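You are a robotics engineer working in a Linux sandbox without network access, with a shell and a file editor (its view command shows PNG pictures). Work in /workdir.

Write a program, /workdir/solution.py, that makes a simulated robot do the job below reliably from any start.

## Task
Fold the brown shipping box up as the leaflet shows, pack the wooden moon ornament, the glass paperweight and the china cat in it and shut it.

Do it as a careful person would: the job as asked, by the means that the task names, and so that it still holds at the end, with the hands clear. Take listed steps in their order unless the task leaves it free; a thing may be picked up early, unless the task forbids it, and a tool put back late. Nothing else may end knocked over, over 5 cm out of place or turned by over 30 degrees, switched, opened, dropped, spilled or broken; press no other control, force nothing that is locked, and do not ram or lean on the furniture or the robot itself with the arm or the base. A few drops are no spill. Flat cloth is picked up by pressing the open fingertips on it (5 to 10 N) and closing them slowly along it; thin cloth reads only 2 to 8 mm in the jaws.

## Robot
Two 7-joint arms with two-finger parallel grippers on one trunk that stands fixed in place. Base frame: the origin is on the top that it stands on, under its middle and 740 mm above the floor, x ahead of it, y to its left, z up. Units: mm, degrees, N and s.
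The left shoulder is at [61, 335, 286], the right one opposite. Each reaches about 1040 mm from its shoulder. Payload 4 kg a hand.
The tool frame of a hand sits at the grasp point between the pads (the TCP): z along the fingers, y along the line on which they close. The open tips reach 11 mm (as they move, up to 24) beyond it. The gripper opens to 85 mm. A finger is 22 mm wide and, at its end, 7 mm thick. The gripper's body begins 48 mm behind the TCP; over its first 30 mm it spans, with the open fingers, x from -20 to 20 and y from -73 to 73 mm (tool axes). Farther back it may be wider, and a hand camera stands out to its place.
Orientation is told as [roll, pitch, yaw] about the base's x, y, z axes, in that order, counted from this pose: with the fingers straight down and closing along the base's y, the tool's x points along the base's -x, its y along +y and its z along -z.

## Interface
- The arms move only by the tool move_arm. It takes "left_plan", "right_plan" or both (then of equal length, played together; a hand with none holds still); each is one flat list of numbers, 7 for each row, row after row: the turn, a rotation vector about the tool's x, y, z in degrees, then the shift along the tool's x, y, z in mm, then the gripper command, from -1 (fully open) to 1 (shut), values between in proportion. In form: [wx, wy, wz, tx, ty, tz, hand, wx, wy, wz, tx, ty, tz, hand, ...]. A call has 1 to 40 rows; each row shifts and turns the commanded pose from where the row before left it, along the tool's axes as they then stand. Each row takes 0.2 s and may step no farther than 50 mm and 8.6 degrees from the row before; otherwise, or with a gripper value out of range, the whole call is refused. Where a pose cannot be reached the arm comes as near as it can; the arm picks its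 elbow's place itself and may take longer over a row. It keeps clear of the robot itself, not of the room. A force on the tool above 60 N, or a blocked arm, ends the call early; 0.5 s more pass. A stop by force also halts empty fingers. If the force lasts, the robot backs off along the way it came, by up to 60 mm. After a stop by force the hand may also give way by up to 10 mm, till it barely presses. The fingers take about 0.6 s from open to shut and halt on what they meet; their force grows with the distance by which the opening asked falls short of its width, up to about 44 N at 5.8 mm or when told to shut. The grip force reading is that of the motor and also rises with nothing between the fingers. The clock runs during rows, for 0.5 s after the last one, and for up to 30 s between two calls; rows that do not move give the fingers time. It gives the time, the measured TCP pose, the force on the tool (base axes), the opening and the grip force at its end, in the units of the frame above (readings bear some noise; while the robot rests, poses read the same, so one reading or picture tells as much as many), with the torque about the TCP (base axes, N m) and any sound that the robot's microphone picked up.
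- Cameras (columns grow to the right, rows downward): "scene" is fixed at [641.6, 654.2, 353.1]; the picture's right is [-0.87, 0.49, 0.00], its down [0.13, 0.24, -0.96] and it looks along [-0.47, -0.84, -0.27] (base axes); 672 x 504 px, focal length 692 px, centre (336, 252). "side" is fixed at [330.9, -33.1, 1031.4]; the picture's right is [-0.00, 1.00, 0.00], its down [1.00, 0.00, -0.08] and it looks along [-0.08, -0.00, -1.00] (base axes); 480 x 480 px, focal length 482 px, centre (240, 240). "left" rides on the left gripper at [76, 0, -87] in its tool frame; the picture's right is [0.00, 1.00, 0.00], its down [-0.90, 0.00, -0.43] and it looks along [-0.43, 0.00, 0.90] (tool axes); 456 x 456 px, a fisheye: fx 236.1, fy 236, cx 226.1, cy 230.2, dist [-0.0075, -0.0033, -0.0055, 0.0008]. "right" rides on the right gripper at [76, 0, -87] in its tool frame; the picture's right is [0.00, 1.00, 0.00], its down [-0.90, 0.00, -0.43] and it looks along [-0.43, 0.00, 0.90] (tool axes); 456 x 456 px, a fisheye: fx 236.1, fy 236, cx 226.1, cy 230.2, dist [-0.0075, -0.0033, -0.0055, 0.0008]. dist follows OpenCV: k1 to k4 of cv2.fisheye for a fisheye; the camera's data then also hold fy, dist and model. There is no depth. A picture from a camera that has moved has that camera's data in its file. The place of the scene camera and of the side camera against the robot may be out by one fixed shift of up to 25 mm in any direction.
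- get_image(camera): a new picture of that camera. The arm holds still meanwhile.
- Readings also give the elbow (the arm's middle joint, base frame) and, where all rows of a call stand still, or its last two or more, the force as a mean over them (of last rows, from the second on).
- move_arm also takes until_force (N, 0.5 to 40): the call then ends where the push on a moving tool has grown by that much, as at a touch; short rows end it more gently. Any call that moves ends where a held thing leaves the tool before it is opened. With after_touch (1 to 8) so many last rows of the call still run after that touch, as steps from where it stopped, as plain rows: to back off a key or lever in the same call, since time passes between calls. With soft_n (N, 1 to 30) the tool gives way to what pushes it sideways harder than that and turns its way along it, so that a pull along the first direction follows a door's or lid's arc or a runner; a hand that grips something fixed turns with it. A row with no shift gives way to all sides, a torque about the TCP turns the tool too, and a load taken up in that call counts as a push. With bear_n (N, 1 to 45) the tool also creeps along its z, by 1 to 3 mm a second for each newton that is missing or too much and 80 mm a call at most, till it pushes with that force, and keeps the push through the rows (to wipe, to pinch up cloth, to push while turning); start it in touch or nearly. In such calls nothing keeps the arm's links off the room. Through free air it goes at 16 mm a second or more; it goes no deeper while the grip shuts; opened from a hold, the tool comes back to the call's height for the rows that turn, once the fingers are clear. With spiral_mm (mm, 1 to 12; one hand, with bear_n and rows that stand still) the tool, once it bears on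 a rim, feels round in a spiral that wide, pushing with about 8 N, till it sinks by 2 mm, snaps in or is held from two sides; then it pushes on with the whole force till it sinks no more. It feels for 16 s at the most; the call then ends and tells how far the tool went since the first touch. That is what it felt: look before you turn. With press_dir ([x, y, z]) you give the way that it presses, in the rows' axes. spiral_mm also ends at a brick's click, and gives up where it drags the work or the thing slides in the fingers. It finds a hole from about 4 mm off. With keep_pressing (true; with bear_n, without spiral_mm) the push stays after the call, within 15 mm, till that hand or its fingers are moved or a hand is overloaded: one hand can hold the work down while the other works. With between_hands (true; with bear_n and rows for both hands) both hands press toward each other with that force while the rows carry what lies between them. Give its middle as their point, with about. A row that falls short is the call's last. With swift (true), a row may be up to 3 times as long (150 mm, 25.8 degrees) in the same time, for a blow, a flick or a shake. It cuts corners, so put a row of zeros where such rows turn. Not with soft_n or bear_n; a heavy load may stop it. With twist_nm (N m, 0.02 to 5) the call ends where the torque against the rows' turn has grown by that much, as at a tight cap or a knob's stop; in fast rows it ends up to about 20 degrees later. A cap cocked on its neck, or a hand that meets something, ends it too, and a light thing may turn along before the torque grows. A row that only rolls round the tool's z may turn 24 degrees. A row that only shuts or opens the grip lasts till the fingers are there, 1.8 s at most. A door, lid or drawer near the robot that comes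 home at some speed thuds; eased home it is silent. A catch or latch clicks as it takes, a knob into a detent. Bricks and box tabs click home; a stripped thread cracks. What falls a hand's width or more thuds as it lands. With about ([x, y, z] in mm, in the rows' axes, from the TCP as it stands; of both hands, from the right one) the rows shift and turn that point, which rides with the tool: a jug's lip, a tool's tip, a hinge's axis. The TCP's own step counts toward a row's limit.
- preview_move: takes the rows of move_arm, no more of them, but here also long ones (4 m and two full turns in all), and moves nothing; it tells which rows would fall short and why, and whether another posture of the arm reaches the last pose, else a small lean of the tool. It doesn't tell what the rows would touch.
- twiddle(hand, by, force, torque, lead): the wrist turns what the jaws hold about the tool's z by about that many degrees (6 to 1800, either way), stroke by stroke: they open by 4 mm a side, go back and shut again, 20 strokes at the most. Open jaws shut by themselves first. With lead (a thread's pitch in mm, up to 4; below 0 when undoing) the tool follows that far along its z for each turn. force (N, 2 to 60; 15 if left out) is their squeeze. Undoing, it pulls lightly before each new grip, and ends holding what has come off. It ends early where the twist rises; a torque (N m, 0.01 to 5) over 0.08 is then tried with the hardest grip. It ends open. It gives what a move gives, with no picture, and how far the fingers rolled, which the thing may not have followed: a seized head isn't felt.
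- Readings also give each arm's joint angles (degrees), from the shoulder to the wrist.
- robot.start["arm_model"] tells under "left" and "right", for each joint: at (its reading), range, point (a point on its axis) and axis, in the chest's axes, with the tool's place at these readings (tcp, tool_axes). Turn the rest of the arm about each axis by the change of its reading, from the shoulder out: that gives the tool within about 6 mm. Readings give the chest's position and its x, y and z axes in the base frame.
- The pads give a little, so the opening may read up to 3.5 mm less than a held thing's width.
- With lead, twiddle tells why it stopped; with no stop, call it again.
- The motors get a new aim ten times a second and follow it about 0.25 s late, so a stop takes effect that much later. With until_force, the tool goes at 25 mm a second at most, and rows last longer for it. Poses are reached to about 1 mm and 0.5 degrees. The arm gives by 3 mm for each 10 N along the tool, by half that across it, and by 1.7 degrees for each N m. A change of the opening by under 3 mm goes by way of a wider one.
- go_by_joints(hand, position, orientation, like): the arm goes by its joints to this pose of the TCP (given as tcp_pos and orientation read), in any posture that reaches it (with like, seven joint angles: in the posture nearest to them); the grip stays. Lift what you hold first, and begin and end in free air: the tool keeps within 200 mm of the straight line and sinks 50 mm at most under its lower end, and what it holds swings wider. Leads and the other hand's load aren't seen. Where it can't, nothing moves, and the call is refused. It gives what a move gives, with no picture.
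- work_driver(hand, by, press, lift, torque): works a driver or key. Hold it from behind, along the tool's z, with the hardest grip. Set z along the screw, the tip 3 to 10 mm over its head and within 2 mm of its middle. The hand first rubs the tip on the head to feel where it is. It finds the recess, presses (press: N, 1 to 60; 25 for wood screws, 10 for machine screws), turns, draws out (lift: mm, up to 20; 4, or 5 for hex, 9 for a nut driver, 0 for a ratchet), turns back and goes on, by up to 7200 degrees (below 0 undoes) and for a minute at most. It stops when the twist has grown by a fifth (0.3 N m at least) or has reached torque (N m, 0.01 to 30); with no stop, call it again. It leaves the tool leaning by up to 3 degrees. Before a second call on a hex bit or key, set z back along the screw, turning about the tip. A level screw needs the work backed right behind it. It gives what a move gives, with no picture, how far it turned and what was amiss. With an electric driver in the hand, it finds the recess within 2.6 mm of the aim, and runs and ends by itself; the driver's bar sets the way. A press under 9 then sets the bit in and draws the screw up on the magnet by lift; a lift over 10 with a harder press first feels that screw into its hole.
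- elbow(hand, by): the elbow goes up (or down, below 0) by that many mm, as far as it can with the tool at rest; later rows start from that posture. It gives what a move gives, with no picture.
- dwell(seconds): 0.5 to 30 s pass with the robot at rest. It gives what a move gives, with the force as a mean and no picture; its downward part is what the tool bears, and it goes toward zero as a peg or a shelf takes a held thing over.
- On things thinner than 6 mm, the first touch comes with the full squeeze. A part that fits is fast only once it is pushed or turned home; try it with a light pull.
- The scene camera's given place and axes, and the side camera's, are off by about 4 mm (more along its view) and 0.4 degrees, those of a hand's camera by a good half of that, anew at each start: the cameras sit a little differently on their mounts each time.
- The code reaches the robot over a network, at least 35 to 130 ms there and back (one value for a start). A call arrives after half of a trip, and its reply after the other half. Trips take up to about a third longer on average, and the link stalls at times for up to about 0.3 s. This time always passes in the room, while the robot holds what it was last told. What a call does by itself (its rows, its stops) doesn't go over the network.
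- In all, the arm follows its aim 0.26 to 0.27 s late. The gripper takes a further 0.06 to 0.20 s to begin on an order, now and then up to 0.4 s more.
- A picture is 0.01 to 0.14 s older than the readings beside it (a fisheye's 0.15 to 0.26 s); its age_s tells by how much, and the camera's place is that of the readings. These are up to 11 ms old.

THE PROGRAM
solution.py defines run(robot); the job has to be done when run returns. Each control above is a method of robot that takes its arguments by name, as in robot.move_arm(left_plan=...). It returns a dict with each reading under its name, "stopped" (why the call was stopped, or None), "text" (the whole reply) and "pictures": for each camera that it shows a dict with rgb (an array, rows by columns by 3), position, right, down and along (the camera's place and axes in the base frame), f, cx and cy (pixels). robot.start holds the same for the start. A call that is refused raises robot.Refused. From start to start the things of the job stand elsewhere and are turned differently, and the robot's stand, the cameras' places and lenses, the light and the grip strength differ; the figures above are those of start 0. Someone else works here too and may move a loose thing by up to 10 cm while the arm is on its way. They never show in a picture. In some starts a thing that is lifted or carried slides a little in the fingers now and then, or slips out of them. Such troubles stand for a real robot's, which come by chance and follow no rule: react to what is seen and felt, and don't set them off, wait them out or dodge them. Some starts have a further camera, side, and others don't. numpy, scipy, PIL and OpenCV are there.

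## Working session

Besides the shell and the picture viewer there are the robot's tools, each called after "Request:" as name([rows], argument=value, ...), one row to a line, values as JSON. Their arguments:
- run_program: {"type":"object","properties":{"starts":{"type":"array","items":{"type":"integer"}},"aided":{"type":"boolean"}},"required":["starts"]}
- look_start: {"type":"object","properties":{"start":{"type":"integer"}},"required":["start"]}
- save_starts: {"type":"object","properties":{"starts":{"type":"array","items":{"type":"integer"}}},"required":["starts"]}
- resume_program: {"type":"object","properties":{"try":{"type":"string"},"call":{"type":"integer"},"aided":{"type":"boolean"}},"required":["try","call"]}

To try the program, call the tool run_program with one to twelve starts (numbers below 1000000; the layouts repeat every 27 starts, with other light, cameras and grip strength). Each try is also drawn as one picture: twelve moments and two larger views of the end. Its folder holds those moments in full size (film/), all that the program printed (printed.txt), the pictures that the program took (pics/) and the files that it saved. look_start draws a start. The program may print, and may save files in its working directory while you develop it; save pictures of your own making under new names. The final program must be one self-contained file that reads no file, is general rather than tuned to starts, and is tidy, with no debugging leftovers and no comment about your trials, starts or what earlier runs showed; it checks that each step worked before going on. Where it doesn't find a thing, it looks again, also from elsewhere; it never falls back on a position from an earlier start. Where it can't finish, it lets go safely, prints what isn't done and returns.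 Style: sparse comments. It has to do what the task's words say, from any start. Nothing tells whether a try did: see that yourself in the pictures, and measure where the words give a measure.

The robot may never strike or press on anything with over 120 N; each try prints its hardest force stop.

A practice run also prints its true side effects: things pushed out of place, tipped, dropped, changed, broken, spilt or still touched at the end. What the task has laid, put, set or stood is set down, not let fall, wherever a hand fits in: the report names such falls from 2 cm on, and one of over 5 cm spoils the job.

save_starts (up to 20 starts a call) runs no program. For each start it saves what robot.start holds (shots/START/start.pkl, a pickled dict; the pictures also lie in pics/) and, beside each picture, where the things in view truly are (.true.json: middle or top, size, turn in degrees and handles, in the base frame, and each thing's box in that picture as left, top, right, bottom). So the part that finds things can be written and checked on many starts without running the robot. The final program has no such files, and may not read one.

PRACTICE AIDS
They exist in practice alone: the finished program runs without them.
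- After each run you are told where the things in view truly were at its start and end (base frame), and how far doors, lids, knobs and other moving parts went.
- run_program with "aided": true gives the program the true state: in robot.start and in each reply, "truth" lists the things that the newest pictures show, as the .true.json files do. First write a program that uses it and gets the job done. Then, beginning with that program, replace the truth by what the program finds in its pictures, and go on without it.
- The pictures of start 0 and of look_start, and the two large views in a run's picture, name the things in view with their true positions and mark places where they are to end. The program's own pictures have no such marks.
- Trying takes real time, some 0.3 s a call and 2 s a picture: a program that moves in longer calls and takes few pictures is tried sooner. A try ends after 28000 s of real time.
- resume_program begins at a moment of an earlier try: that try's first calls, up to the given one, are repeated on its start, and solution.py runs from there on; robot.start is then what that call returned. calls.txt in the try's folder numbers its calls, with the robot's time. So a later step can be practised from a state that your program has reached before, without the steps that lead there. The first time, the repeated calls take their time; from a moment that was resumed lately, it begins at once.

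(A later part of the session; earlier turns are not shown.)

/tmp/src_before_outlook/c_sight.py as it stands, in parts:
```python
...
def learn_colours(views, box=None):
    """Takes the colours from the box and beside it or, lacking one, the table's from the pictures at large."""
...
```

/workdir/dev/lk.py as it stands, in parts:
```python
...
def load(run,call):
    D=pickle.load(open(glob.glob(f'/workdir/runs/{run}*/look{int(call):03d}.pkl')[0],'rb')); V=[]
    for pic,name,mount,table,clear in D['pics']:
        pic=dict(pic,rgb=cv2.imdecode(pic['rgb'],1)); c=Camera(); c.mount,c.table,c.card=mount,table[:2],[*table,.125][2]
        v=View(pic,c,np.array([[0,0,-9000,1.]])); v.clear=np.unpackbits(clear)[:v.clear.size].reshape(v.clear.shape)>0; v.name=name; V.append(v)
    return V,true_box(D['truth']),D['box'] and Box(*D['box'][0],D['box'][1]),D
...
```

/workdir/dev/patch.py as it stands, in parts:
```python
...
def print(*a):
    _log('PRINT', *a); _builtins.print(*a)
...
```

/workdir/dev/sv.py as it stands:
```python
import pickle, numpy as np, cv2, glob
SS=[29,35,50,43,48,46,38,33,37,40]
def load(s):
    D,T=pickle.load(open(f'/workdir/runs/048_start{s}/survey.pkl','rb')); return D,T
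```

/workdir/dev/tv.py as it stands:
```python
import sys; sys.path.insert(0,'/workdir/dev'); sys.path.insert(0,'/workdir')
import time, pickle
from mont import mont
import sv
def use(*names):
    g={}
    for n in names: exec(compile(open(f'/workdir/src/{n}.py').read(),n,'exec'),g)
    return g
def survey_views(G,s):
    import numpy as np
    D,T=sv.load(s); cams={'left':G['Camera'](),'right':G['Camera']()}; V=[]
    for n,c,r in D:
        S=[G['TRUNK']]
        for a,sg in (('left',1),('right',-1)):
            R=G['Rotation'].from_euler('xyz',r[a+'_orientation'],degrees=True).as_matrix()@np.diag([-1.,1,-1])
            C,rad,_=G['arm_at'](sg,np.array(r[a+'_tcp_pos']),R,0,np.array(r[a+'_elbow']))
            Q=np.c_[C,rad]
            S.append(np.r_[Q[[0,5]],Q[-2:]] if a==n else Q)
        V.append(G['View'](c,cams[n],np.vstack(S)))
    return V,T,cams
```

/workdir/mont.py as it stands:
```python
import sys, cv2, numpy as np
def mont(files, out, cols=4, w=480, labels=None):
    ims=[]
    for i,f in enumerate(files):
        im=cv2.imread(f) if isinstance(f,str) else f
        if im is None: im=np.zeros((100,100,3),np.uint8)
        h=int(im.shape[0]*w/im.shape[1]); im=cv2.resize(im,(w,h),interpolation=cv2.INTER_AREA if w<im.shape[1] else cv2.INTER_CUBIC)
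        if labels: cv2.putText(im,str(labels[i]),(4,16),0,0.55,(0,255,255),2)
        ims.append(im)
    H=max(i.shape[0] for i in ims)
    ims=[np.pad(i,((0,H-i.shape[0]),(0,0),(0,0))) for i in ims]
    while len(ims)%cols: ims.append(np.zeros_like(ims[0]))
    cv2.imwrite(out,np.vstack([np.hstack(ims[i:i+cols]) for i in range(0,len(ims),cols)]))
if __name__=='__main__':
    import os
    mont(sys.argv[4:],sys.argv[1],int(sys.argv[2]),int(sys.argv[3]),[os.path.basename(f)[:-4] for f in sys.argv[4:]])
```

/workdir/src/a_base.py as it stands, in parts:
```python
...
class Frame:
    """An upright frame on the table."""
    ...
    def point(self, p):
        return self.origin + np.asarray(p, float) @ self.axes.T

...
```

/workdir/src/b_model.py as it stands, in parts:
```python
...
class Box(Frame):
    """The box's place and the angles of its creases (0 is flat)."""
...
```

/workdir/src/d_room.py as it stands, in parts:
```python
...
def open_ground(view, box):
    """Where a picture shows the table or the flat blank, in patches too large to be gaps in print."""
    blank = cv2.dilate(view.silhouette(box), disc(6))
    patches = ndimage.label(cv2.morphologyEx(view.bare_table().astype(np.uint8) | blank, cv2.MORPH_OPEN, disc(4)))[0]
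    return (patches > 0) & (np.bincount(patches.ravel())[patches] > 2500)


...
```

```bash
cd /workdir && cat dev/tr.py dev/plot.py dev/mk.sh; cd dev; python3 tr.py 075_start64 761 762 763 764 765 766 767 768 769 770 771 772 773 774 775; ls ../runs/075_start64 | head -100 | tr '\n' ' '; cat ../shots/10/*true.json | head -c 5000
```

```text
"""python3 tr.py RUN CALL... : poses, model gaps at these calls"""
from tv import *
import glob
G=use('a_base','b_model'); globals().update(G)
np.set_printoptions(precision=0,suppress=True,linewidth=200)
NAMES=['tip','f1','f2','knuckle','cam']*2+['body','b110','b150','camera','w200','w255','wrist','fore1','fore2','fore3','elbow','up1','up2','up3']
def load(run):
    T={}
    for l in open(glob.glob(f'/workdir/runs/{run}*/trace.txt')[0]):
        k,c,*arms=eval(l)
        T[k]=(c,[SimpleNamespace(side=s,p=vec(*a[0]),axes=Rotation.from_euler('xyz',a[1],degrees=True).as_matrix()*(-1,1,-1),elbow=vec(*a[2]),q=vec(*a[3]),force=vec(*a[4]),gap=a[5]) for s,a in zip((1,-1),arms)])
    return T
def pairs(arms,real=True,n=3):
    (A,a,_),(B,b,_)=[arm_at(x.side,x.p,x.axes,x.gap,x.elbow if real else None) for x in arms]
    D=norm(A[:,None]-B)-a[:,None]-b
    return ' '.join(f'{NAMES[i]}-{NAMES[j]} {D[i,j]:.0f}' for i,j in zip(*np.unravel_index(np.argsort(D,None)[:n],D.shape)))
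if __name__=='__main__':
    T=load(sys.argv[1])
    for k in map(int,sys.argv[2:]):
        if k not in T: continue
        c,arms=T[k]; print(k,c,'real:',pairs(arms),'| top:',pairs(arms,False,1))
        for x in arms: print('   ',x.p,'yaw %.0f'%yaw_and_lean(x.axes)[0],yaw_and_lean(x.axes)[1],'F',x.force,'q',x.q,'elbow',x.elbow,'off',x.elbow-elbow_of(arm_at(x.side,x.p,x.axes,0)[0]))
import cv2, numpy as np
def plot(G,room,boxes,things=(),label='',T=None,scale=.6,ylim=760,marks=()):
    zs=room.axes[2].ravel(); h=np.where(np.asarray(room.things)<=0.1,zs,-1).max(2)
    im=np.full(h.shape+(3,),235,np.uint8); im[h>=0]=cv2.applyColorMap(np.clip(h*255/300,0,255).astype(np.uint8),cv2.COLORMAP_JET)[h>=0]
    im=cv2.resize(im,None,fx=10*scale,fy=10*scale,interpolation=0); P=lambda p:(int((p[1]+1005)*scale),int((p[0]+255)*scale))
    cv2.line(im,P((room.front,-1000)),P((room.front,1000)),(0,0,0),1)
    for c in ((60,330),(60,-330),(0,0)): cv2.circle(im,P(c),int(48*scale),(90,90,90),-1)
    cols=[(0,80,160),(0,160,0),(200,0,200),(200,120,0),(0,0,0),(0,0,255),(120,120,0),(0,200,200)]
    for k,b in enumerate(boxes):
        for n,o in b.outlines().items():
            if k==0 or n in('floor','lid'): cv2.polylines(im,[np.array([P(p) for p in o])],True,cols[k%8],1)
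        cv2.putText(im,str(k),P(b.origin),0,.5,cols[k%8],2)
    for o in things: cv2.circle(im,P(o),int(26*scale),(0,0,0),2)
    for o in marks: cv2.circle(im,P(o),2,(0,0,255),-1)
    if T and 'leaflet' in T:
        t=T['leaflet']; F=G['Frame'](*t['centre'][:2],t['yaw']); cv2.polylines(im,[np.array([P(F.point([a*210,c*96,0])) for a,c in ((1,1),(1,-1),(-1,-1),(-1,1))])],True,(255,255,255),2)
    im=im[:int(850*scale),int((1005-ylim)*scale):int((1005+ylim)*scale)].copy()
    cv2.putText(im,label,(10,25),0,.8,(255,255,255),4); cv2.putText(im,label,(10,25),0,.8,(0,0,0),2); return im
# usage: mk.sh starts... ; runs the dry run on two CPUs
cd /workdir/dev; export OMP_NUM_THREADS=1 OPENBLAS_NUM_THREADS=1
echo "$@" | tr ' ' '\n' | xargs -P2 -I{} sh -c 'timeout 500 python3 -u mock.py {} > /tmp/mock{}.txt 2>&1'
for s in "$@"; do grep -v ' ()$' /tmp/mock$s.txt | sed 's/^options //; s/folding the //; s/creasing the //' | cut -c1-170 | uniq; done
761 move_arm real: cam-up3 595 knuckle-up3 600 camera-up3 600 | top: cam-up3 595
    [339. 288. 352.] yaw -45 [-0.  0.] F [ 0. -0. -1.] q [ -6.  -4. -13. 102.  -1.  82.  38.] elbow [ 29. 332. 705.] off [-2. -2. -0.]
    [ 204. -505.   40.] yaw -44 [ 9. -8.] F [-1.  0. -1.] q [-48.  31.   2. 135.   0.  26.   5.] elbow [ 201. -491.  648.] off [0. 1. 1.]
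763 move_arm real: up1-elbow 283 fore3-elbow 287 up2-elbow 292 | top: cam-w200 488
    [339. 288. 352.] yaw -45 [-0.  0.] F [-0.  0. -0.] q [ -6.  -4. -13. 102.  -1.  82.  38.] elbow [ 29. 332. 705.] off [-2. -2. -0.]
    [ 239. -294.  256.] yaw -64 [-3. -5.] F [ 0. -0.  0.] q [-92. -40. -43. 129. -31.  86.  -4.] elbow [ 62. -57. 604.] off [126. 280. -84.]
764 go_by_joints real: cam-w200 486 cam-w255 486 camera-knuckle 488 | top: cam-w200 486
    [339. 288. 352.] yaw -45 [-0.  0.] F [-0. -0.  1.] q [ -6.  -4. -13. 102.  -1.  82.  38.] elbow [ 29. 332. 705.] off [-2. -2. -0.]
    [ 238. -291.  256.] yaw -64 [-3. -5.] F [ 0.  0. -1.] q [  2. -17.  -1. 130.  -6.  64. -64.] elbow [ -70. -342.  687.] off [-5. -3. -1.]
766 move_arm real: camera-b150 160 camera-b110 164 camera-w200 167 | top: camera-b150 160
    [339. 288. 352.] yaw -45 [-0.  0.] F [-0.  0.  0.] q [ -6.  -4. -13. 102.  -1.  82.  38.] elbow [ 29. 332. 705.] off [-2. -2. -0.]
    [408.  11. 293.] yaw -81 [ 7. -4.] F [-1. -0. -1.] q [  28.   29.  -19.   73.    1.   82. -126.] elbow [ 241. -238.  653.] off [ 31. -32.  -6.]
767 go_by_joints real: camera-b150 159 camera-b110 162 camera-w200 166 | top: camera-b150 159
    [339. 288. 352.] yaw -45 [-0.  0.] F [-0.  1. -0.] q [ -6.  -4. -13. 102.  -1.  82.  38.] elbow [ 29. 332. 705.] off [-2. -2. -0.]
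    [408.  12. 294.] yaw -81 [ 7. -4.] F [ 0. -1. -1.] q [  40.   28.    0.   73.   -8.   83. -119.] elbow [ 214. -208.  658.] off [ 3. -4. -1.]
769 move_arm real: camera-b150 94 camera-w200 97 camera-b110 105 | top: camera-b150 94
    [339. 288. 352.] yaw -45 [-0.  0.] F [0. 0. 0.] q [ -6.  -4. -13. 102.  -1.  82.  38.] elbow [ 29. 332. 705.] off [-2. -2. -0.]
    [462. 115. 254.] yaw -89 [  2. -11.] F [-2. -1.  3.] q [  44.   37.    2.   64.  -11.   72. -129.] elbow [ 246. -159.  622.] off [ 0. -4.  1.]
770 move_arm real: camera-b150 94 camera-w200 96 camera-b110 104 | top: camera-b150 94
    [339. 288. 352.] yaw -45 [-0.  0.] F [-0.  0.  0.] q [ -6.  -4. -13. 102.  -1.  82.  38.] elbow [ 29. 332. 705.] off [-2. -2. -0.]
    [461. 115. 255.] yaw -89 [  2. -11.] F [-1.  1.  1.] q [  44.   37.    2.   64.  -11.   72. -129.] elbow [ 246. -156.  621.] off [ 1. -0. -0.]
771 move_arm real: camera-b150 95 camera-w200 97 camera-b110 105 | top: camera-b150 95
    [339. 288. 352.] yaw -45 [-0.  0.] F [-0. -0. -1.] q [ -6.  -4. -13. 102.  -1.  82.  38.] elbow [ 29. 332. 705.] off [-2. -2. -0.]
    [462. 114. 254.] yaw -89 [  1. -11.] F [1. 0. 0.] q [  44.   37.    2.   65.  -11.   72. -129.] elbow [ 246. -156.  621.] off [ 1.  0. -0.]
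775 move_arm real: camera-knuckle 191 camera-cam 199 camera-f2 202 | top: camera-knuckle 191
    [339. 288. 352.] yaw -45 [-0.  0.] F [-0. -1. -0.] q [ -6.  -4. -13. 102.  -1.  82.  38.] elbow [ 29. 332. 705.] off [-2. -2. -0.]
    [385. -39. 313.] yaw 15 [ 0. -5.] F [-0.  0.  0.] q [ 25.  17. -19.  87.   2.  74. -28.] elbow [ 170. -284.  688.] off [ 21. -26.  -4.]
calls.txt film film.png log.txt look009.pkl look013.pkl look018.pkl look022.pkl look026.pkl look044.pkl look050.pkl look064.pkl look077.pkl look086.pkl look100.pkl look109.pkl look113.pkl look122.pkl look126.pkl look135.pkl look142.pkl look148.pkl look162.pkl look168.pkl look174.pkl look184.pkl look189.pkl look195.pkl look208.pkl look215.pkl look221.pkl look234.pkl look247.pkl look256.pkl look268.pkl look274.pkl look287.pkl look299.pkl look308.pkl look317.pkl look323.pkl look336.pkl look345.pkl look354.pkl look365.pkl look371.pkl look390.pkl look399.pkl look408.pkl look418.pkl look424.pkl look436.pkl look442.pkl look448.pkl look468.pkl look474.pkl look480.pkl look499.pkl look503.pkl look509.pkl look534.pkl look546.pkl look555.pkl look567.pkl look577.pkl look585.pkl look591.pkl look603.pkl look610.pkl look616.pkl look631.pkl look642.pkl look648.pkl look662.pkl look674.pkl look680.pkl look692.pkl look706.pkl look712.pkl look723.pkl look734.pkl look740.pkl look747.pkl look756.pkl look758.pkl look773.pkl look779.pkl look782.pkl look789.pkl look794.pkl look800.pkl look807.pkl look819.pkl look827.pkl look829.pkl look835.pkl look841.pkl look843.pkl look850.pkl look853.pkl cat: '../shots/10/*true.json': No such file or directory
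```

```bash
cd /workdir && cat dev/tv.py dev/lk.py dev/mock.py; sed -n '765,772p' runs/075_start64/calls.txt | cut -c1-400; find shots/10 -type f | head; python3 - <<'E'
import pickle
d=pickle.load(open('/workdir/runs/075_start64/look773.pkl','rb'))
for n,t in d['truth'].items():
    if not n.startswith('brown shipping box '): print(n,{k:v for k,v in t.items() if k in('centre','size','yaw','tilt')})
d=pickle.load(open('/workdir/runs/075_start64/look026.pkl','rb'))
for n,t in d['truth'].items():
    if not n.startswith('brown shipping box'): print(n,{k:v for k,v in t.items() if k in('centre','size','yaw','tilt')})
E
```

```text
import sys; sys.path.insert(0,'/workdir/dev'); sys.path.insert(0,'/workdir')
import time, pickle
from mont import mont
import sv
def use(*names):
    g={}
    for n in names: exec(compile(open(f'/workdir/src/{n}.py').read(),n,'exec'),g)
    return g
def survey_views(G,s):
    import numpy as np
    D,T=sv.load(s); cams={'left':G['Camera'](),'right':G['Camera']()}; V=[]
    for n,c,r in D:
        S=[G['TRUNK']]
        for a,sg in (('left',1),('right',-1)):
            R=G['Rotation'].from_euler('xyz',r[a+'_orientation'],degrees=True).as_matrix()@np.diag([-1.,1,-1])
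            C,rad,_=G['arm_at'](sg,np.array(r[a+'_tcp_pos']),R,0,np.array(r[a+'_elbow']))
            Q=np.c_[C,rad]
            S.append(np.r_[Q[[0,5]],Q[-2:]] if a==n else Q)
        V.append(G['View'](c,cams[n],np.vstack(S)))
    return V,T,cams
"""python3 lk.py RUN call call ... : looks with the true (green) and believed (red) box"""
from tv import *
import numpy as np, cv2, glob
G=use('a_base','b_model','c_sight','d_room'); globals().update(G)
B='brown shipping box'
LONG={'side+':'right side','side-':'left side','front ear+':'right front ear','front ear-':'left front ear','back ear+':'right back ear','back ear-':'left back ear','front':'front wall','rim':'wall top','inner':'inner wall','back':'back wall','lid':'lid','flap':'lid flap','wing+':'right lid wing','wing-':'left lid wing'}
def true_box(T):
    if B not in T: return None
    return Box(*T[B]['centre'][:2],T[B]['yaw'],{k:T.get(B+' '+n,{}).get('now',0) for k,n in LONG.items()})
def load(run,call):
    D=pickle.load(open(glob.glob(f'/workdir/runs/{run}*/look{int(call):03d}.pkl')[0],'rb')); V=[]
    for pic,name,mount,table,clear in D['pics']:
        pic=dict(pic,rgb=cv2.imdecode(pic['rgb'],1)); c=Camera(); c.mount,c.table,c.card=mount,table[:2],[*table,.125][2]
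        v=View(pic,c,np.array([[0,0,-9000,1.]])); v.clear=np.unpackbits(clear)[:v.clear.size].reshape(v.clear.shape)>0; v.name=name; V.append(v)
    return V,true_box(D['truth']),D['box'] and Box(*D['box'][0],D['box'][1]),D
def draw(v,boxes=(),k=2):
    im=cv2.resize(v.lens['rgb'][...,::-1],None,fx=k,fy=k,interpolation=cv2.INTER_CUBIC).copy()
    for b,c in boxes:
        if b:
            for o in b.outlines().values():
                for p in v.project(o): cv2.circle(im,tuple(int(x) for x in (p+.5)*k),1,c,-1)
    return im
if __name__=='__main__':
    ims=[];L=[]
    for c in sys.argv[2:]:
        plain=c.endswith('p'); c=c.rstrip('p'); V,t,b,D=load(sys.argv[1],c)
        for v in V: ims.append(draw(v,[] if plain else [(t,(0,255,0)),(b,(0,0,255))])); L.append(f'{c} {v.name}')
    mont(ims,'/workdir/m1.png',min(len(ims),4) if len(ims)!=6 else 3,600 if len(ims) in(3,6) else 470 if len(ims)>2 else 900,L)
"""Kinematic dry run of the planner on saved surveys: python3 mock.py 29 35"""
from tv import *
G=use('a_base','b_model','c_sight','d_room','e_robot','f_plan','g_steps','h_job'); globals().update(G)
np.set_printoptions(precision=0,suppress=True,linewidth=200)
import os
def fmt(v):
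    if isinstance(v,SimpleNamespace): return '{'+' '.join(f'{k}={fmt(x)}' for k,x in vars(v).items() if k!='cost')+'}'
    if isinstance(v,(float,np.floating)): return f'{v:.0f}'
    if isinstance(v,(tuple,list,np.ndarray)): return '('+','.join(fmt(x) for x in v)+')'
    return str(v)
class Mock(Job):
    def __init__(s,start):
        import glob; s.saved=(sorted(glob.glob(f'/workdir/runs/*_start{start}/room.pkl')) or [0])[-1] if start>=54 else 0
        D,T=sv.load(48 if s.saved else start); s.start=start
        super().__init__(SimpleNamespace(start=D[-1][2])); s.rows=0; s.worst={}; s.quiet=set(); s.log=[]
    def survey(s):
        if s.saved:
            R=pickle.load(open(s.saved,'rb')); s.box=Box(*R['box']); s.room.things=R['things'].astype(np.float32)*2-R.get('off',0); s.room.front=R['front']; s.room.rear=R.get('rear',-150)
            for o,p in zip(s.ornaments,R['ornaments']): o.place=p and Frame(*p)
            for a in s.arms.values(): a.aim=a.pose=reach_to((300,110*a.side,330),-170*a.side); a.elbow=elbow_of(arm_at(a.side,*a.pose,0)[0])
            s.update_room(); s.trail=[s.box]; s.spots=[o.place.origin for o in s.ornaments if o.place]; return
        V,T,cams=survey_views(G,s.start); t=T['brown shipping box']; s.box=Box(*t['centre'][:2],t['yaw']); learn_colours(V,s.box)
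        for o in s.ornaments: o.place=Frame(*T[o.name]['centre'][:2],T[o.name]['yaw'])
        if os.environ.get('AWAY'):
            s.room.map(V,s.box,[o.place.origin for o in s.ornaments])
            for o,p in zip(s.ornaments,eval(os.environ['AWAY'])): o.place=Frame(*p,0)
            s.update_room()
        else: s.room.map(V,s.box,[o.place.origin for o in s.ornaments])
        s.trail=[s.box]; s.spots=[o.place.origin for o in s.ornaments]
    def note(s,tag,**k):
        if tag in ('plan','options','slide','carry'): s.log.append(f'{tag} '+' '.join(fmt(v) for v in k.values()) if tag!='slide' or '-v' in sys.argv else f"slide   {fmt(k['stop'])} m{k['plan'].margin:.0f}")
        if tag in('plan','carry'): s.step=k.get('step',len(s.log)); s.margins=getattr(s,'margins',[])+[round(k['plan'].margin)]
        if tag=='slide': s.trail.append(s.box.moved(k['stop']))
    def play(s,paths,rest=2,**o):
        n=max(map(len,paths.values())); s.rows+=n+rest+3
        for a,p in paths.items():
            for (u,A),(v,B) in zip([a.aim]+p,p): assert norm(v-u)<50 and norm(twist(A,B))<8.6,(norm(v-u),norm(twist(A,B)))
            m,C,r=s.room.margin(a.side,*stacked(p),a.gap); b=s.arms[-a.side]
            if b not in paths: m=np.minimum(m,apart(C,r,*b.spheres()))
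            key=getattr(s,'step','-')
            if m.min()<-12 and '-v' in sys.argv: k=m.argmin(); d=s.room.distance(C[k])-r; s.log.append(f'LOW {a.name} {m.min():.0f} at {fmt(tip_of(p[k]))} {k}/{len(p)} room {d.min():.0f}@{d.argmin()} slack {arm_at(a.side,*p[k],0)[2]:.0f} {sys._getframe(1).f_code.co_name} {sys._getframe(2).f_code.co_name}')
            s.worst[key]=min(s.worst.get(key,99),m.min())
            a.aim=a.pose=p[-1]; a.elbow=elbow_of(arm_at(a.side,*a.pose,0)[0]); a.gap=a.opening if not a.carrying else a.gap
        return False
    def touch(s,a,pose,**k): s.move(a,pose); return 0
    def grip(s,a,g):
        a.opening=g; a.gap=g or (46 if tip_of(a.aim)[2]<15 else 3)
    def dwell(s,t): s.rows+=5*t
    def routes(s,legs,card):
        r=super().routes(legs,card)
        if not r and '-v' in sys.argv: s.log.append('NOROUTE '+' '.join(f'{a.name} {fmt(as_state(a.side,a.aim))}->{fmt(as_state(a.side,p))}' for a,p in legs))
        return r
    def reaches(s,p): return True
    def raise_elbow(s,a): pass
    def look(s,*a): return []
    def locate(s,v,far=False): return 0
    def sight(s,o,v): return o.place
def _perform(step,s,plan):
    w,h=s.arms[plan.side],s.arms[-plan.side]
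    if isinstance(step,TuckWings): s.play({a:between(a.aim,[s.box.pose(p) for p in step.path(y)]) for a,y in ((w,plan.work),(h,plan.help))}); return
    if step.help: s.move(h,s.box.pose(step.hold_pose(plan.help)))
    s.move(w,*[s.box.pose(p) for p in step.path(plan.work)])
for c in (Crease,Ear,FrontUp,RollOver,LockFront,LiftLid,BackUp,Preclose,TuckWings,Shut): c.perform=_perform; c.done=lambda s,j:True
if __name__=='__main__':
    verbose='-v' in sys.argv
    for st in [int(a) for a in sys.argv[1:] if a!='-v']:
        t0=time.time(); j=Mock(st); G['Job']=lambda r:j; print('==',st,st%27); run(None)
        if verbose: print('\n'.join(j.log))
        else: print('\n'.join(l for l in j.log if l.startswith(('options','slide'))).replace('\nslide  ',' >')[:1200])
        from plot import plot; cv2.imwrite(f'/tmp/mock{st}.png',plot(G,j.room,j.trail,j.spots,f'{st} L{st%27}'))
        print('margins',j.margins); print('worst',[round(v) for v in j.worst.values()],'rows',j.rows,'cpu',round(time.time()-t0))
765 1314.6 s preview_move
766 1318.2 s move_arm
767 1319.9 s go_by_joints
768 1319.9 s preview_move
769 1321.8 s move_arm
770 1322.8 s move_arm
771 1324.4 s move_arm
772 1324.5 s get_image
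shots/10/start.pkl
shots/10/pics/000_scene.png
shots/10/pics/000_left.json
shots/10/pics/000_left.png
shots/10/pics/000_side.true.json
shots/10/pics/000_scene.json
shots/10/pics/000_scene.true.json
shots/10/pics/000_right.true.json
shots/10/pics/000_right.png
shots/10/pics/000_left.true.json
brown shipping box {'centre': [449.0, 259.0, 2.0], 'size': [198.0, 153.0, 3.0], 'yaw': 91.0, 'tilt': 0}
wooden moon ornament {'centre': [470.0, 108.0, 274.0], 'size': [48.0, 48.0, 28.0], 'yaw': 3.0, 'tilt': 29}
glass paperweight {'centre': [90.0, -595.0, 16.0], 'size': [48.0, 48.0, 31.0], 'yaw': 66.0, 'tilt': 0}
china cat {'centre': [-13.0, -582.0, 14.0], 'size': [55.0, 40.0, 27.0], 'yaw': 134.0, 'tilt': 0}
leaflet {'centre': [417.0, -64.0, 133.0], 'size': [420.0, 193.0, 265.0], 'yaw': -86.0, 'tilt': 0}
tall tower {'centre': [225.0, -845.0, 39.0], 'size': [37.0, 37.0, 77.0], 'yaw': -90.0, 'tilt': 0}
wide tower {'centre': [145.0, -770.0, 47.0], 'size': [44.0, 44.0, 93.0], 'yaw': -90.0, 'tilt': 0}
short tower {'centre': [145.0, -845.0, 28.0], 'size': [31.0, 31.0, 55.0], 'yaw': -90.0, 'tilt': 0}
model tree {'centre': [65.0, -770.0, 22.0], 'size': [32.0, 32.0, 44.0], 'yaw': -90.0, 'tilt': 0}
large dome {'centre': [65.0, -920.0, 30.0], 'size': [36.0, 36.0, 60.0], 'yaw': -90.0, 'tilt': 0}
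small dome {'centre': [-15.0, -920.0, 26.0], 'size': [29.0, 29.0, 52.0], 'yaw': -90.0, 'tilt': 0}
wooden moon ornament {'centre': [203.0, -507.0, 14.0], 'size': [48.0, 48.0, 28.0], 'yaw': 47.0, 'tilt': 0}
glass paperweight {'centre': [90.0, -595.0, 16.0], 'size': [48.0, 48.0, 31.0], 'yaw': 66.0, 'tilt': 0}
china cat {'centre': [-13.0, -582.0, 14.0], 'size': [55.0, 40.0, 27.0], 'yaw': 134.0, 'tilt': 0}
leaflet {'centre': [389.0, -129.0, 133.0], 'size': [420.0, 193.0, 265.0], 'yaw': -77.0, 'tilt': 0}
tall tower {'centre': [225.0, -845.0, 39.0], 'size': [37.0, 37.0, 77.0], 'yaw': -90.0, 'tilt': 0}
wide tower {'centre': [145.0, -770.0, 47.0], 'size': [44.0, 44.0, 93.0], 'yaw': -90.0, 'tilt': 0}
short tower {'centre': [145.0, -845.0, 28.0], 'size': [31.0, 31.0, 55.0], 'yaw': -90.0, 'tilt': 0}
model tree {'centre': [65.0, -770.0, 22.0], 'size': [32.0, 32.0, 44.0], 'yaw': -90.0, 'tilt': 0}
large dome {'centre': [65.0, -920.0, 30.0], 'size': [36.0, 36.0, 60.0], 'yaw': -90.0, 'tilt': 0}
small dome {'centre': [-15.0, -920.0, 26.0], 'size': [29.0, 29.0, 52.0], 'yaw': -90.0, 'tilt': 0}
```

View /workdir/runs/075_start64/film.png

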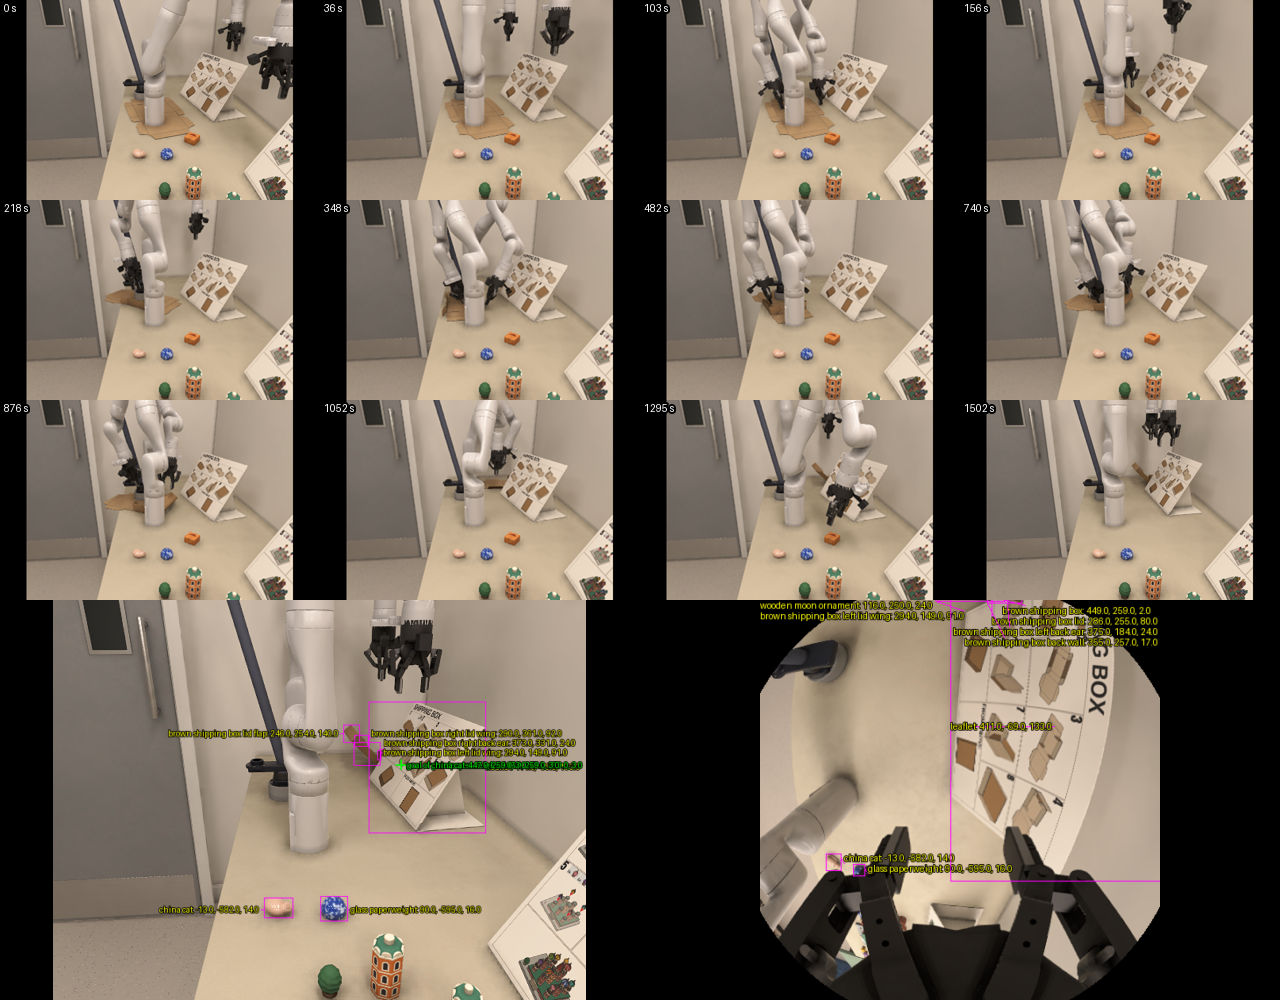

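```bash
cd /workdir/dev && cat > lf.py <<'E'
"""python3 lf.py RUN... : the map's heights over the leaflet, in the leaflet's frame"""
from tv import *
import glob
G=use('a_base','b_model','c_sight','d_room'); globals().update(G)
np.set_printoptions(precision=0,suppress=True,linewidth=220)
def heights(R):
    th=R['things'].astype(np.float32)*2-R.get('off',0); zs=np.arange(0.,700,10)
    return np.where((th<=0.1)&(zs<450),zs,-1).max(2)
if __name__=='__main__':
  for run in sys.argv[1:]:
    d=glob.glob(f'/workdir/runs/{run}*')[0]; R=pickle.load(open(d+'/room.pkl','rb')); h=heights(R)
    T=pickle.load(open(sorted(glob.glob(d+'/look*.pkl'))[4],'rb'))['truth']; t=T['leaflet']; F=Frame(*t['centre'][:2],t['yaw']); print(run,t['centre'],t['size'],t['yaw'],'front',R['front'])
    for v in range(-120,141,20):
        P=F.point([(u,v,0) for u in range(-250,251,20)]); i=np.clip(np.rint((P[:,0]+250)/10).astype(int),0,94); j=np.rint((P[:,1]+1000)/10).astype(int)
        print('%5d'%v,' '.join('%4d'%x for x in h[i,j]))
E
python3 lf.py 075_start64 075_start61 075_start77 075_start73; python3 lk.py 075_start64 9p 13p 18p 22p 26p
```

```text
075_start64 [389.0, -129.0, 133.0] [420.0, 193.0, 265.0] -77.0 front 565.0
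 -120   -1   -1   -1   -1   -1   -1   -1   -1   -1   -1   -1   -1   -1   -1   -1   -1   -1   -1   -1   -1   -1   -1   -1   -1   -1   -1
 -100   -1   -1   -1    0   -1    0    0   30    0   10    0    0    0    0   10   -1   20    0    0    0   10    0   -1   -1   -1   -1
  -80   -1   10   30   40   30   40   60   50   40   50   30   30   40   30   50   50   70   50   50   40   30   30   20   30    0   -1
  -60    0   50   70   80   70   90   80   80   80   60   80   70   80   70   80   80   90   80   80   70   60  120   70   70    0    0
  -40   -1    0  100  120  110  130  130  120  120  110  120  110  120  110  120  110  200  180  170  190  180  180  130  120    0    0
  -20   -1    0  140  150  150  160  150  140  150  140  160  150  200  200  200  200  200  190  190  260  230  210  170  140    0    0
    0   -1   -1  160  190  190  170  170  170  180  180  210  210  210  210  200  200  200  270  270  270  260  250  210  190    0    0
   20   -1   -1  210  230  170  170  170  170  200  210  210  210  210  210  200  200  200  210  250  230  220  160  160    0   -1   -1
   40   -1   -1  160  180  170  170  170  170  180  210  210  210  210  210  200  180  180   20  160   50  200    0   90    0   -1   -1
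   60   -1   -1  110  180  170  170  110  170  180  210  210  210  210  210  210  180  180    0    0    0    0    0    0    0   -1   -1
   80   -1   -1   70  120   80   90   90   60    0  200  200  210  210  180  180  140   80   60   80   50   50   20   10    0   -1   -1
  100   -1   -1    0   20   60   90   70   80  100   90   90  100  120   90   90   50   60    0   10    0   10    0   -1   -1   -1   -1
  120   -1   -1   -1    0    0   30    0   10    0    0   10    0    0    0    0    0    0   -1   -1   -1   -1   -1   -1   -1   -1   -1
  140   -1   -1   -1   -1   -1    0    0    0    0    0    0    0    0   -1   -1   -1   -1   -1   -1   -1   -1   -1   -1   -1  440  440
075_start61 [400.0, -163.0, 133.0] [420.0, 193.0, 265.0] -93.0 front 615.0
 -120   -1   -1   -1   -1   -1   -1   -1   -1   -1   -1   -1   -1   -1   -1   -1   -1   -1   -1   -1   -1   -1   -1   -1   -1   -1   -1
 -100   -1   -1    0   30   10   10   10   40   10    0    0    0    0    0    0   20   10   10    0    0    0   10    0   -1   -1   -1
  -80   -1   20   40   50   70  100  110  110   80   60   60   60   70   60   70   90   70   70   50   50   50   40   30   20    0   -1
  -60    0   50   70   90  100  120  140  150  120  140  140  120  120  120  140  130  120  110   90   80   70   60   60   60    0    0
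  -40    0    0  100  120  140  150  170  190  190  200  190  190  180  170  160  190  190  190  160  160  160  140  120  110    0    0
  -20   -1    0  150  150  170  190  200  220  220  230  240  240  250  240  260  250  250  250  220  220  190  180  160  140    0    0
    0   -1   -1  170  190  200  220  240  250  250  270  270  270  270  270  270  270  270  270  270  250  230  220  200  180    0    0
   20   -1   -1  200  220  240  260  270  270  270  270  270  270  270  270  270  270  270  270  270  270  270  250  230  210   20    0
   40   -1    0  250  260  270  270  270  270  270  270  270  270  270  270  270  270  270  270  270  270  270  270  270  250    0    0
   60    0    0  240  240  230  200  200  190  260  260  260  260  260  260  260  260  250  250  270  270  260  250  230  210    0    0
   80    0    0   20   50   80  100  100   90  140  130  130  120  100   90  110  110  110  110  190  180  150  100   50    0    0    0
  100   -1   -1    0    0    0    0    0    0   20   20   10   10    0    0    0    0    0    0    0    0    0    0   10    0    0   -1
  120   -1   -1   -1    0    0    0    0    0    0    0    0    0    0    0    0    0    0    0    0    0    0    0    0    0    0   -1
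  140   -1   -1   -1    0    0    0    0    0    0    0    0    0    0    0    0    0    0    0    0    0    0    0    0    0    0   -1
075_start77 [359.0, 133.0, 133.0] [420.0, 193.0, 265.0] -87.0 front 545.0
 -120   -1   -1   -1   -1   -1   -1   -1   -1   -1   -1   -1   -1   -1   -1   -1   -1   -1   -1   -1   -1   -1   -1   -1   -1   -1   -1
 -100   -1   -1    0    0    0    0   -1   -1   -1   10   10   10    0    0    0    0    0    0    0   20   10   10   10    0   -1   -1
  -80    0    0   40   50   50   40   30   40   30   60   50   50   50   50   50   40   40   60   50   60   50   50   80   40   -1   -1
  -60    0   40   70   80   90   90   90   80   80  150  150  100  100   90   90   90  120  100   80  100  140  140  120   70   -1   -1
  -40   40   70  110  120  130  120  150  150  150  150  150  140  140  140  140  150  140  130  130  190  170  150  120  100   -1   -1
  -20   70  110  140  150  170  180  180  170  170  190  190  190  190  180  200  180  180  180  200  190  180  170  140  130   -1   -1
    0  110  150  180  190  200  210  220  220  220  240  240  230  230  240  230  230  250  250  230  210  190  180  180  160   -1   -1
   20   50  130  160  220  240  250  260  270  210  210  210  210  210  230  230  230  230  230  230  240  230  220  200  100   -1   -1
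   40    0  130  160  170  270  270  270  270  210  210  210  210  210  230  230  230  230  230  270  230  200  180  160  150   -1   -1
   60    0    0   20   70  120  210  230  270  210   60   60   30    0  230  230  230  230  230  230  140  110   90   90   90   -1   -1
   80    0    0   10   70  120  180  210  210  270  110  130  150  160  230  230  230  230  200  170  140  110   80   60   60   -1   -1
  100    0    0    0    0   90  150  180  180  180    0    0    0    0    0    0   30   50   80  110    0    0    0    0    0   -1   -1
  120    0    0    0    0    0    0    0    0    0    0    0    0    0    0    0    0    0    0    0    0    0    0    0   -1   -1   -1
  140    0    0    0    0    0    0    0    0    0    0    0    0    0    0    0    0    0    0    0   -1   -1   -1   -1   -1   -1   -1
075_start73 [403.0, -212.0, 133.0] [420.0, 193.0, 265.0] -93.0 front 615.0
 -120   -1   -1   -1   -1   -1   -1   -1   -1   -1   -1   -1   -1   -1   -1   -1   -1   -1   -1   -1   -1   -1   -1   -1   -1   -1   -1
 -100   -1   -1   -1    0    0    0   10   50   50   40   40    0    0    0    0    0    0   20   20   10   20    0   -1    0   -1   -1
  -80   -1   30   40   50   70   90   70  100   90   90   90   60   60   50   60   60   70   70   70   70   70   40   40   30    0   -1
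  -60   -1   40   70   90  110  130  150  130  160  160  150  130  140  120  120  120  120  130  140  140  130  100   80   70    0    0
  -40   -1   70  100  120  140  170  190  200  190  210  220  190  190  180  180  200  190  190  200  190  180  130  120  100   20    0
  -20    0    0  130  160  180  200  220  240  260  260  270  250  250  240  240  250  250  250  230  210  200  170  150  140   60    0
    0   -1    0  170  190  210  230  250  270  270  270  270  270  270  270  270  270  270  270  270  250  240  200  190  170  100   60
   20   -1   -1  130  220  240  260  270  270  270  270  270  270  270  270  270  270  270  270  270  270  270  240  220  210  120   60
   40   -1   -1  100  250  270  270  270  270  270  270  270  270  270  270  270  270  270  270  270  270  270  270  260  260  120   60
   60    0   80  180  260  240  230  230  240  270  270  260  270  270  270  270  260  260  230  210  190  170  270  260  260  120   60
   80   -1    0   40   40  100  120  110  100   90   80   90  180  170  160  150  140  140  130  130  130  110   80   80   30    0    0
  100   -1   -1   10    0    0    0    0    0    0    0    0   20   20    0    0    0    0    0    0    0    0   50   40  270  270  270
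  120   -1   -1   -1   -1   -1    0    0    0    0    0    0    0    0    0    0    0    0    0    0    0    0  270  270  270  270  270
  140   -1   -1   -1   -1   -1   -1    0    0    0    0    0    0    0    0    0    0    0    0    0    0    0  270  270  270  270  270
```

View /workdir/m1.png

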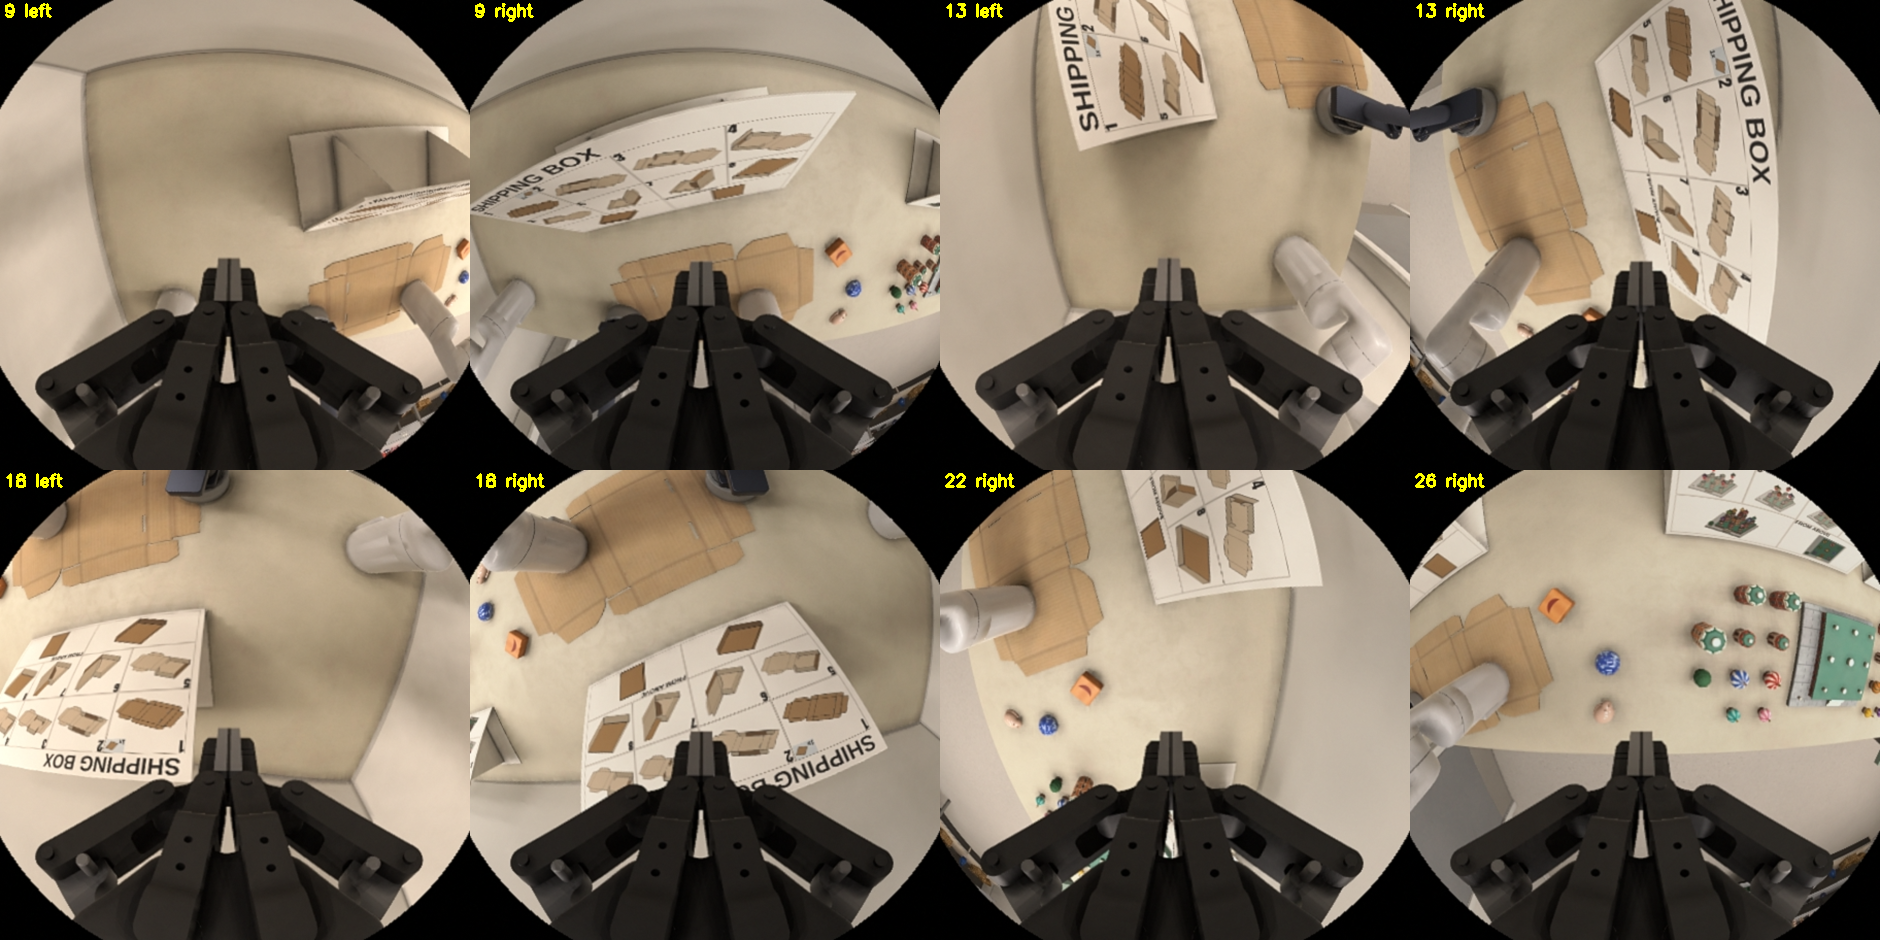

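```bash
cd /workdir/dev && cat > og.py <<'E'
"""python3 og.py RUN : open-ground masks of the survey"""
from lk import *
def survey(run):
    d=glob.glob(f'/workdir/runs/{run}*')[0]; n=int([l for l in open(d+'/log.txt') if ' survey ' in l][0].split()[0][1:])
    calls=[c for c in sorted(int(f[-7:-4]) for f in glob.glob(d+'/look???.pkl')) if c<=n]
    V=[];cams={}
    for c in calls:
        v,t,b,D=load(run,c); V+=v
        for x in v: cams[x.name]=x.camera
    for x in V: x.camera=cams[x.name]
    R=pickle.load(open(d+'/room.pkl','rb'))
    return V,Box(*R['box']),R,D['truth']
if __name__=='__main__':
    V,box,R,T=survey(sys.argv[1]); learn_colours(V[:6],box); ims=[]
    for v in V:
        im=v.lens['rgb'][...,::-1].copy(); m=open_ground(v,box)&v.clear; im[m]=im[m]*.6+np.array([0,100,0]); ims.append(im)
    mont(ims,'/workdir/m1.png',4,400,[v.name for v in V])
E
python3 og.py 075_start64; python3 - <<'E'
import json,glob
for s in range(27):
    T={}
    for f in glob.glob(f'/workdir/shots/{s}/pics/*.true.json'):
        d=json.load(open(f)); 
        for t in (d['things'] if isinstance(d,dict) else d): 
            if t['size'][2]>100 if 'size' in t else 0: T[t['name'],tuple(t.get('centre',()))]=t
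    print(s,[(t['name'],t['centre'][:2],t['size'],t['yaw']) for t in T.values()])
E
```

```text
Traceback (most recent call last):
  File "<stdin>", line 7, in <module>
IndexError: list index out of range
```

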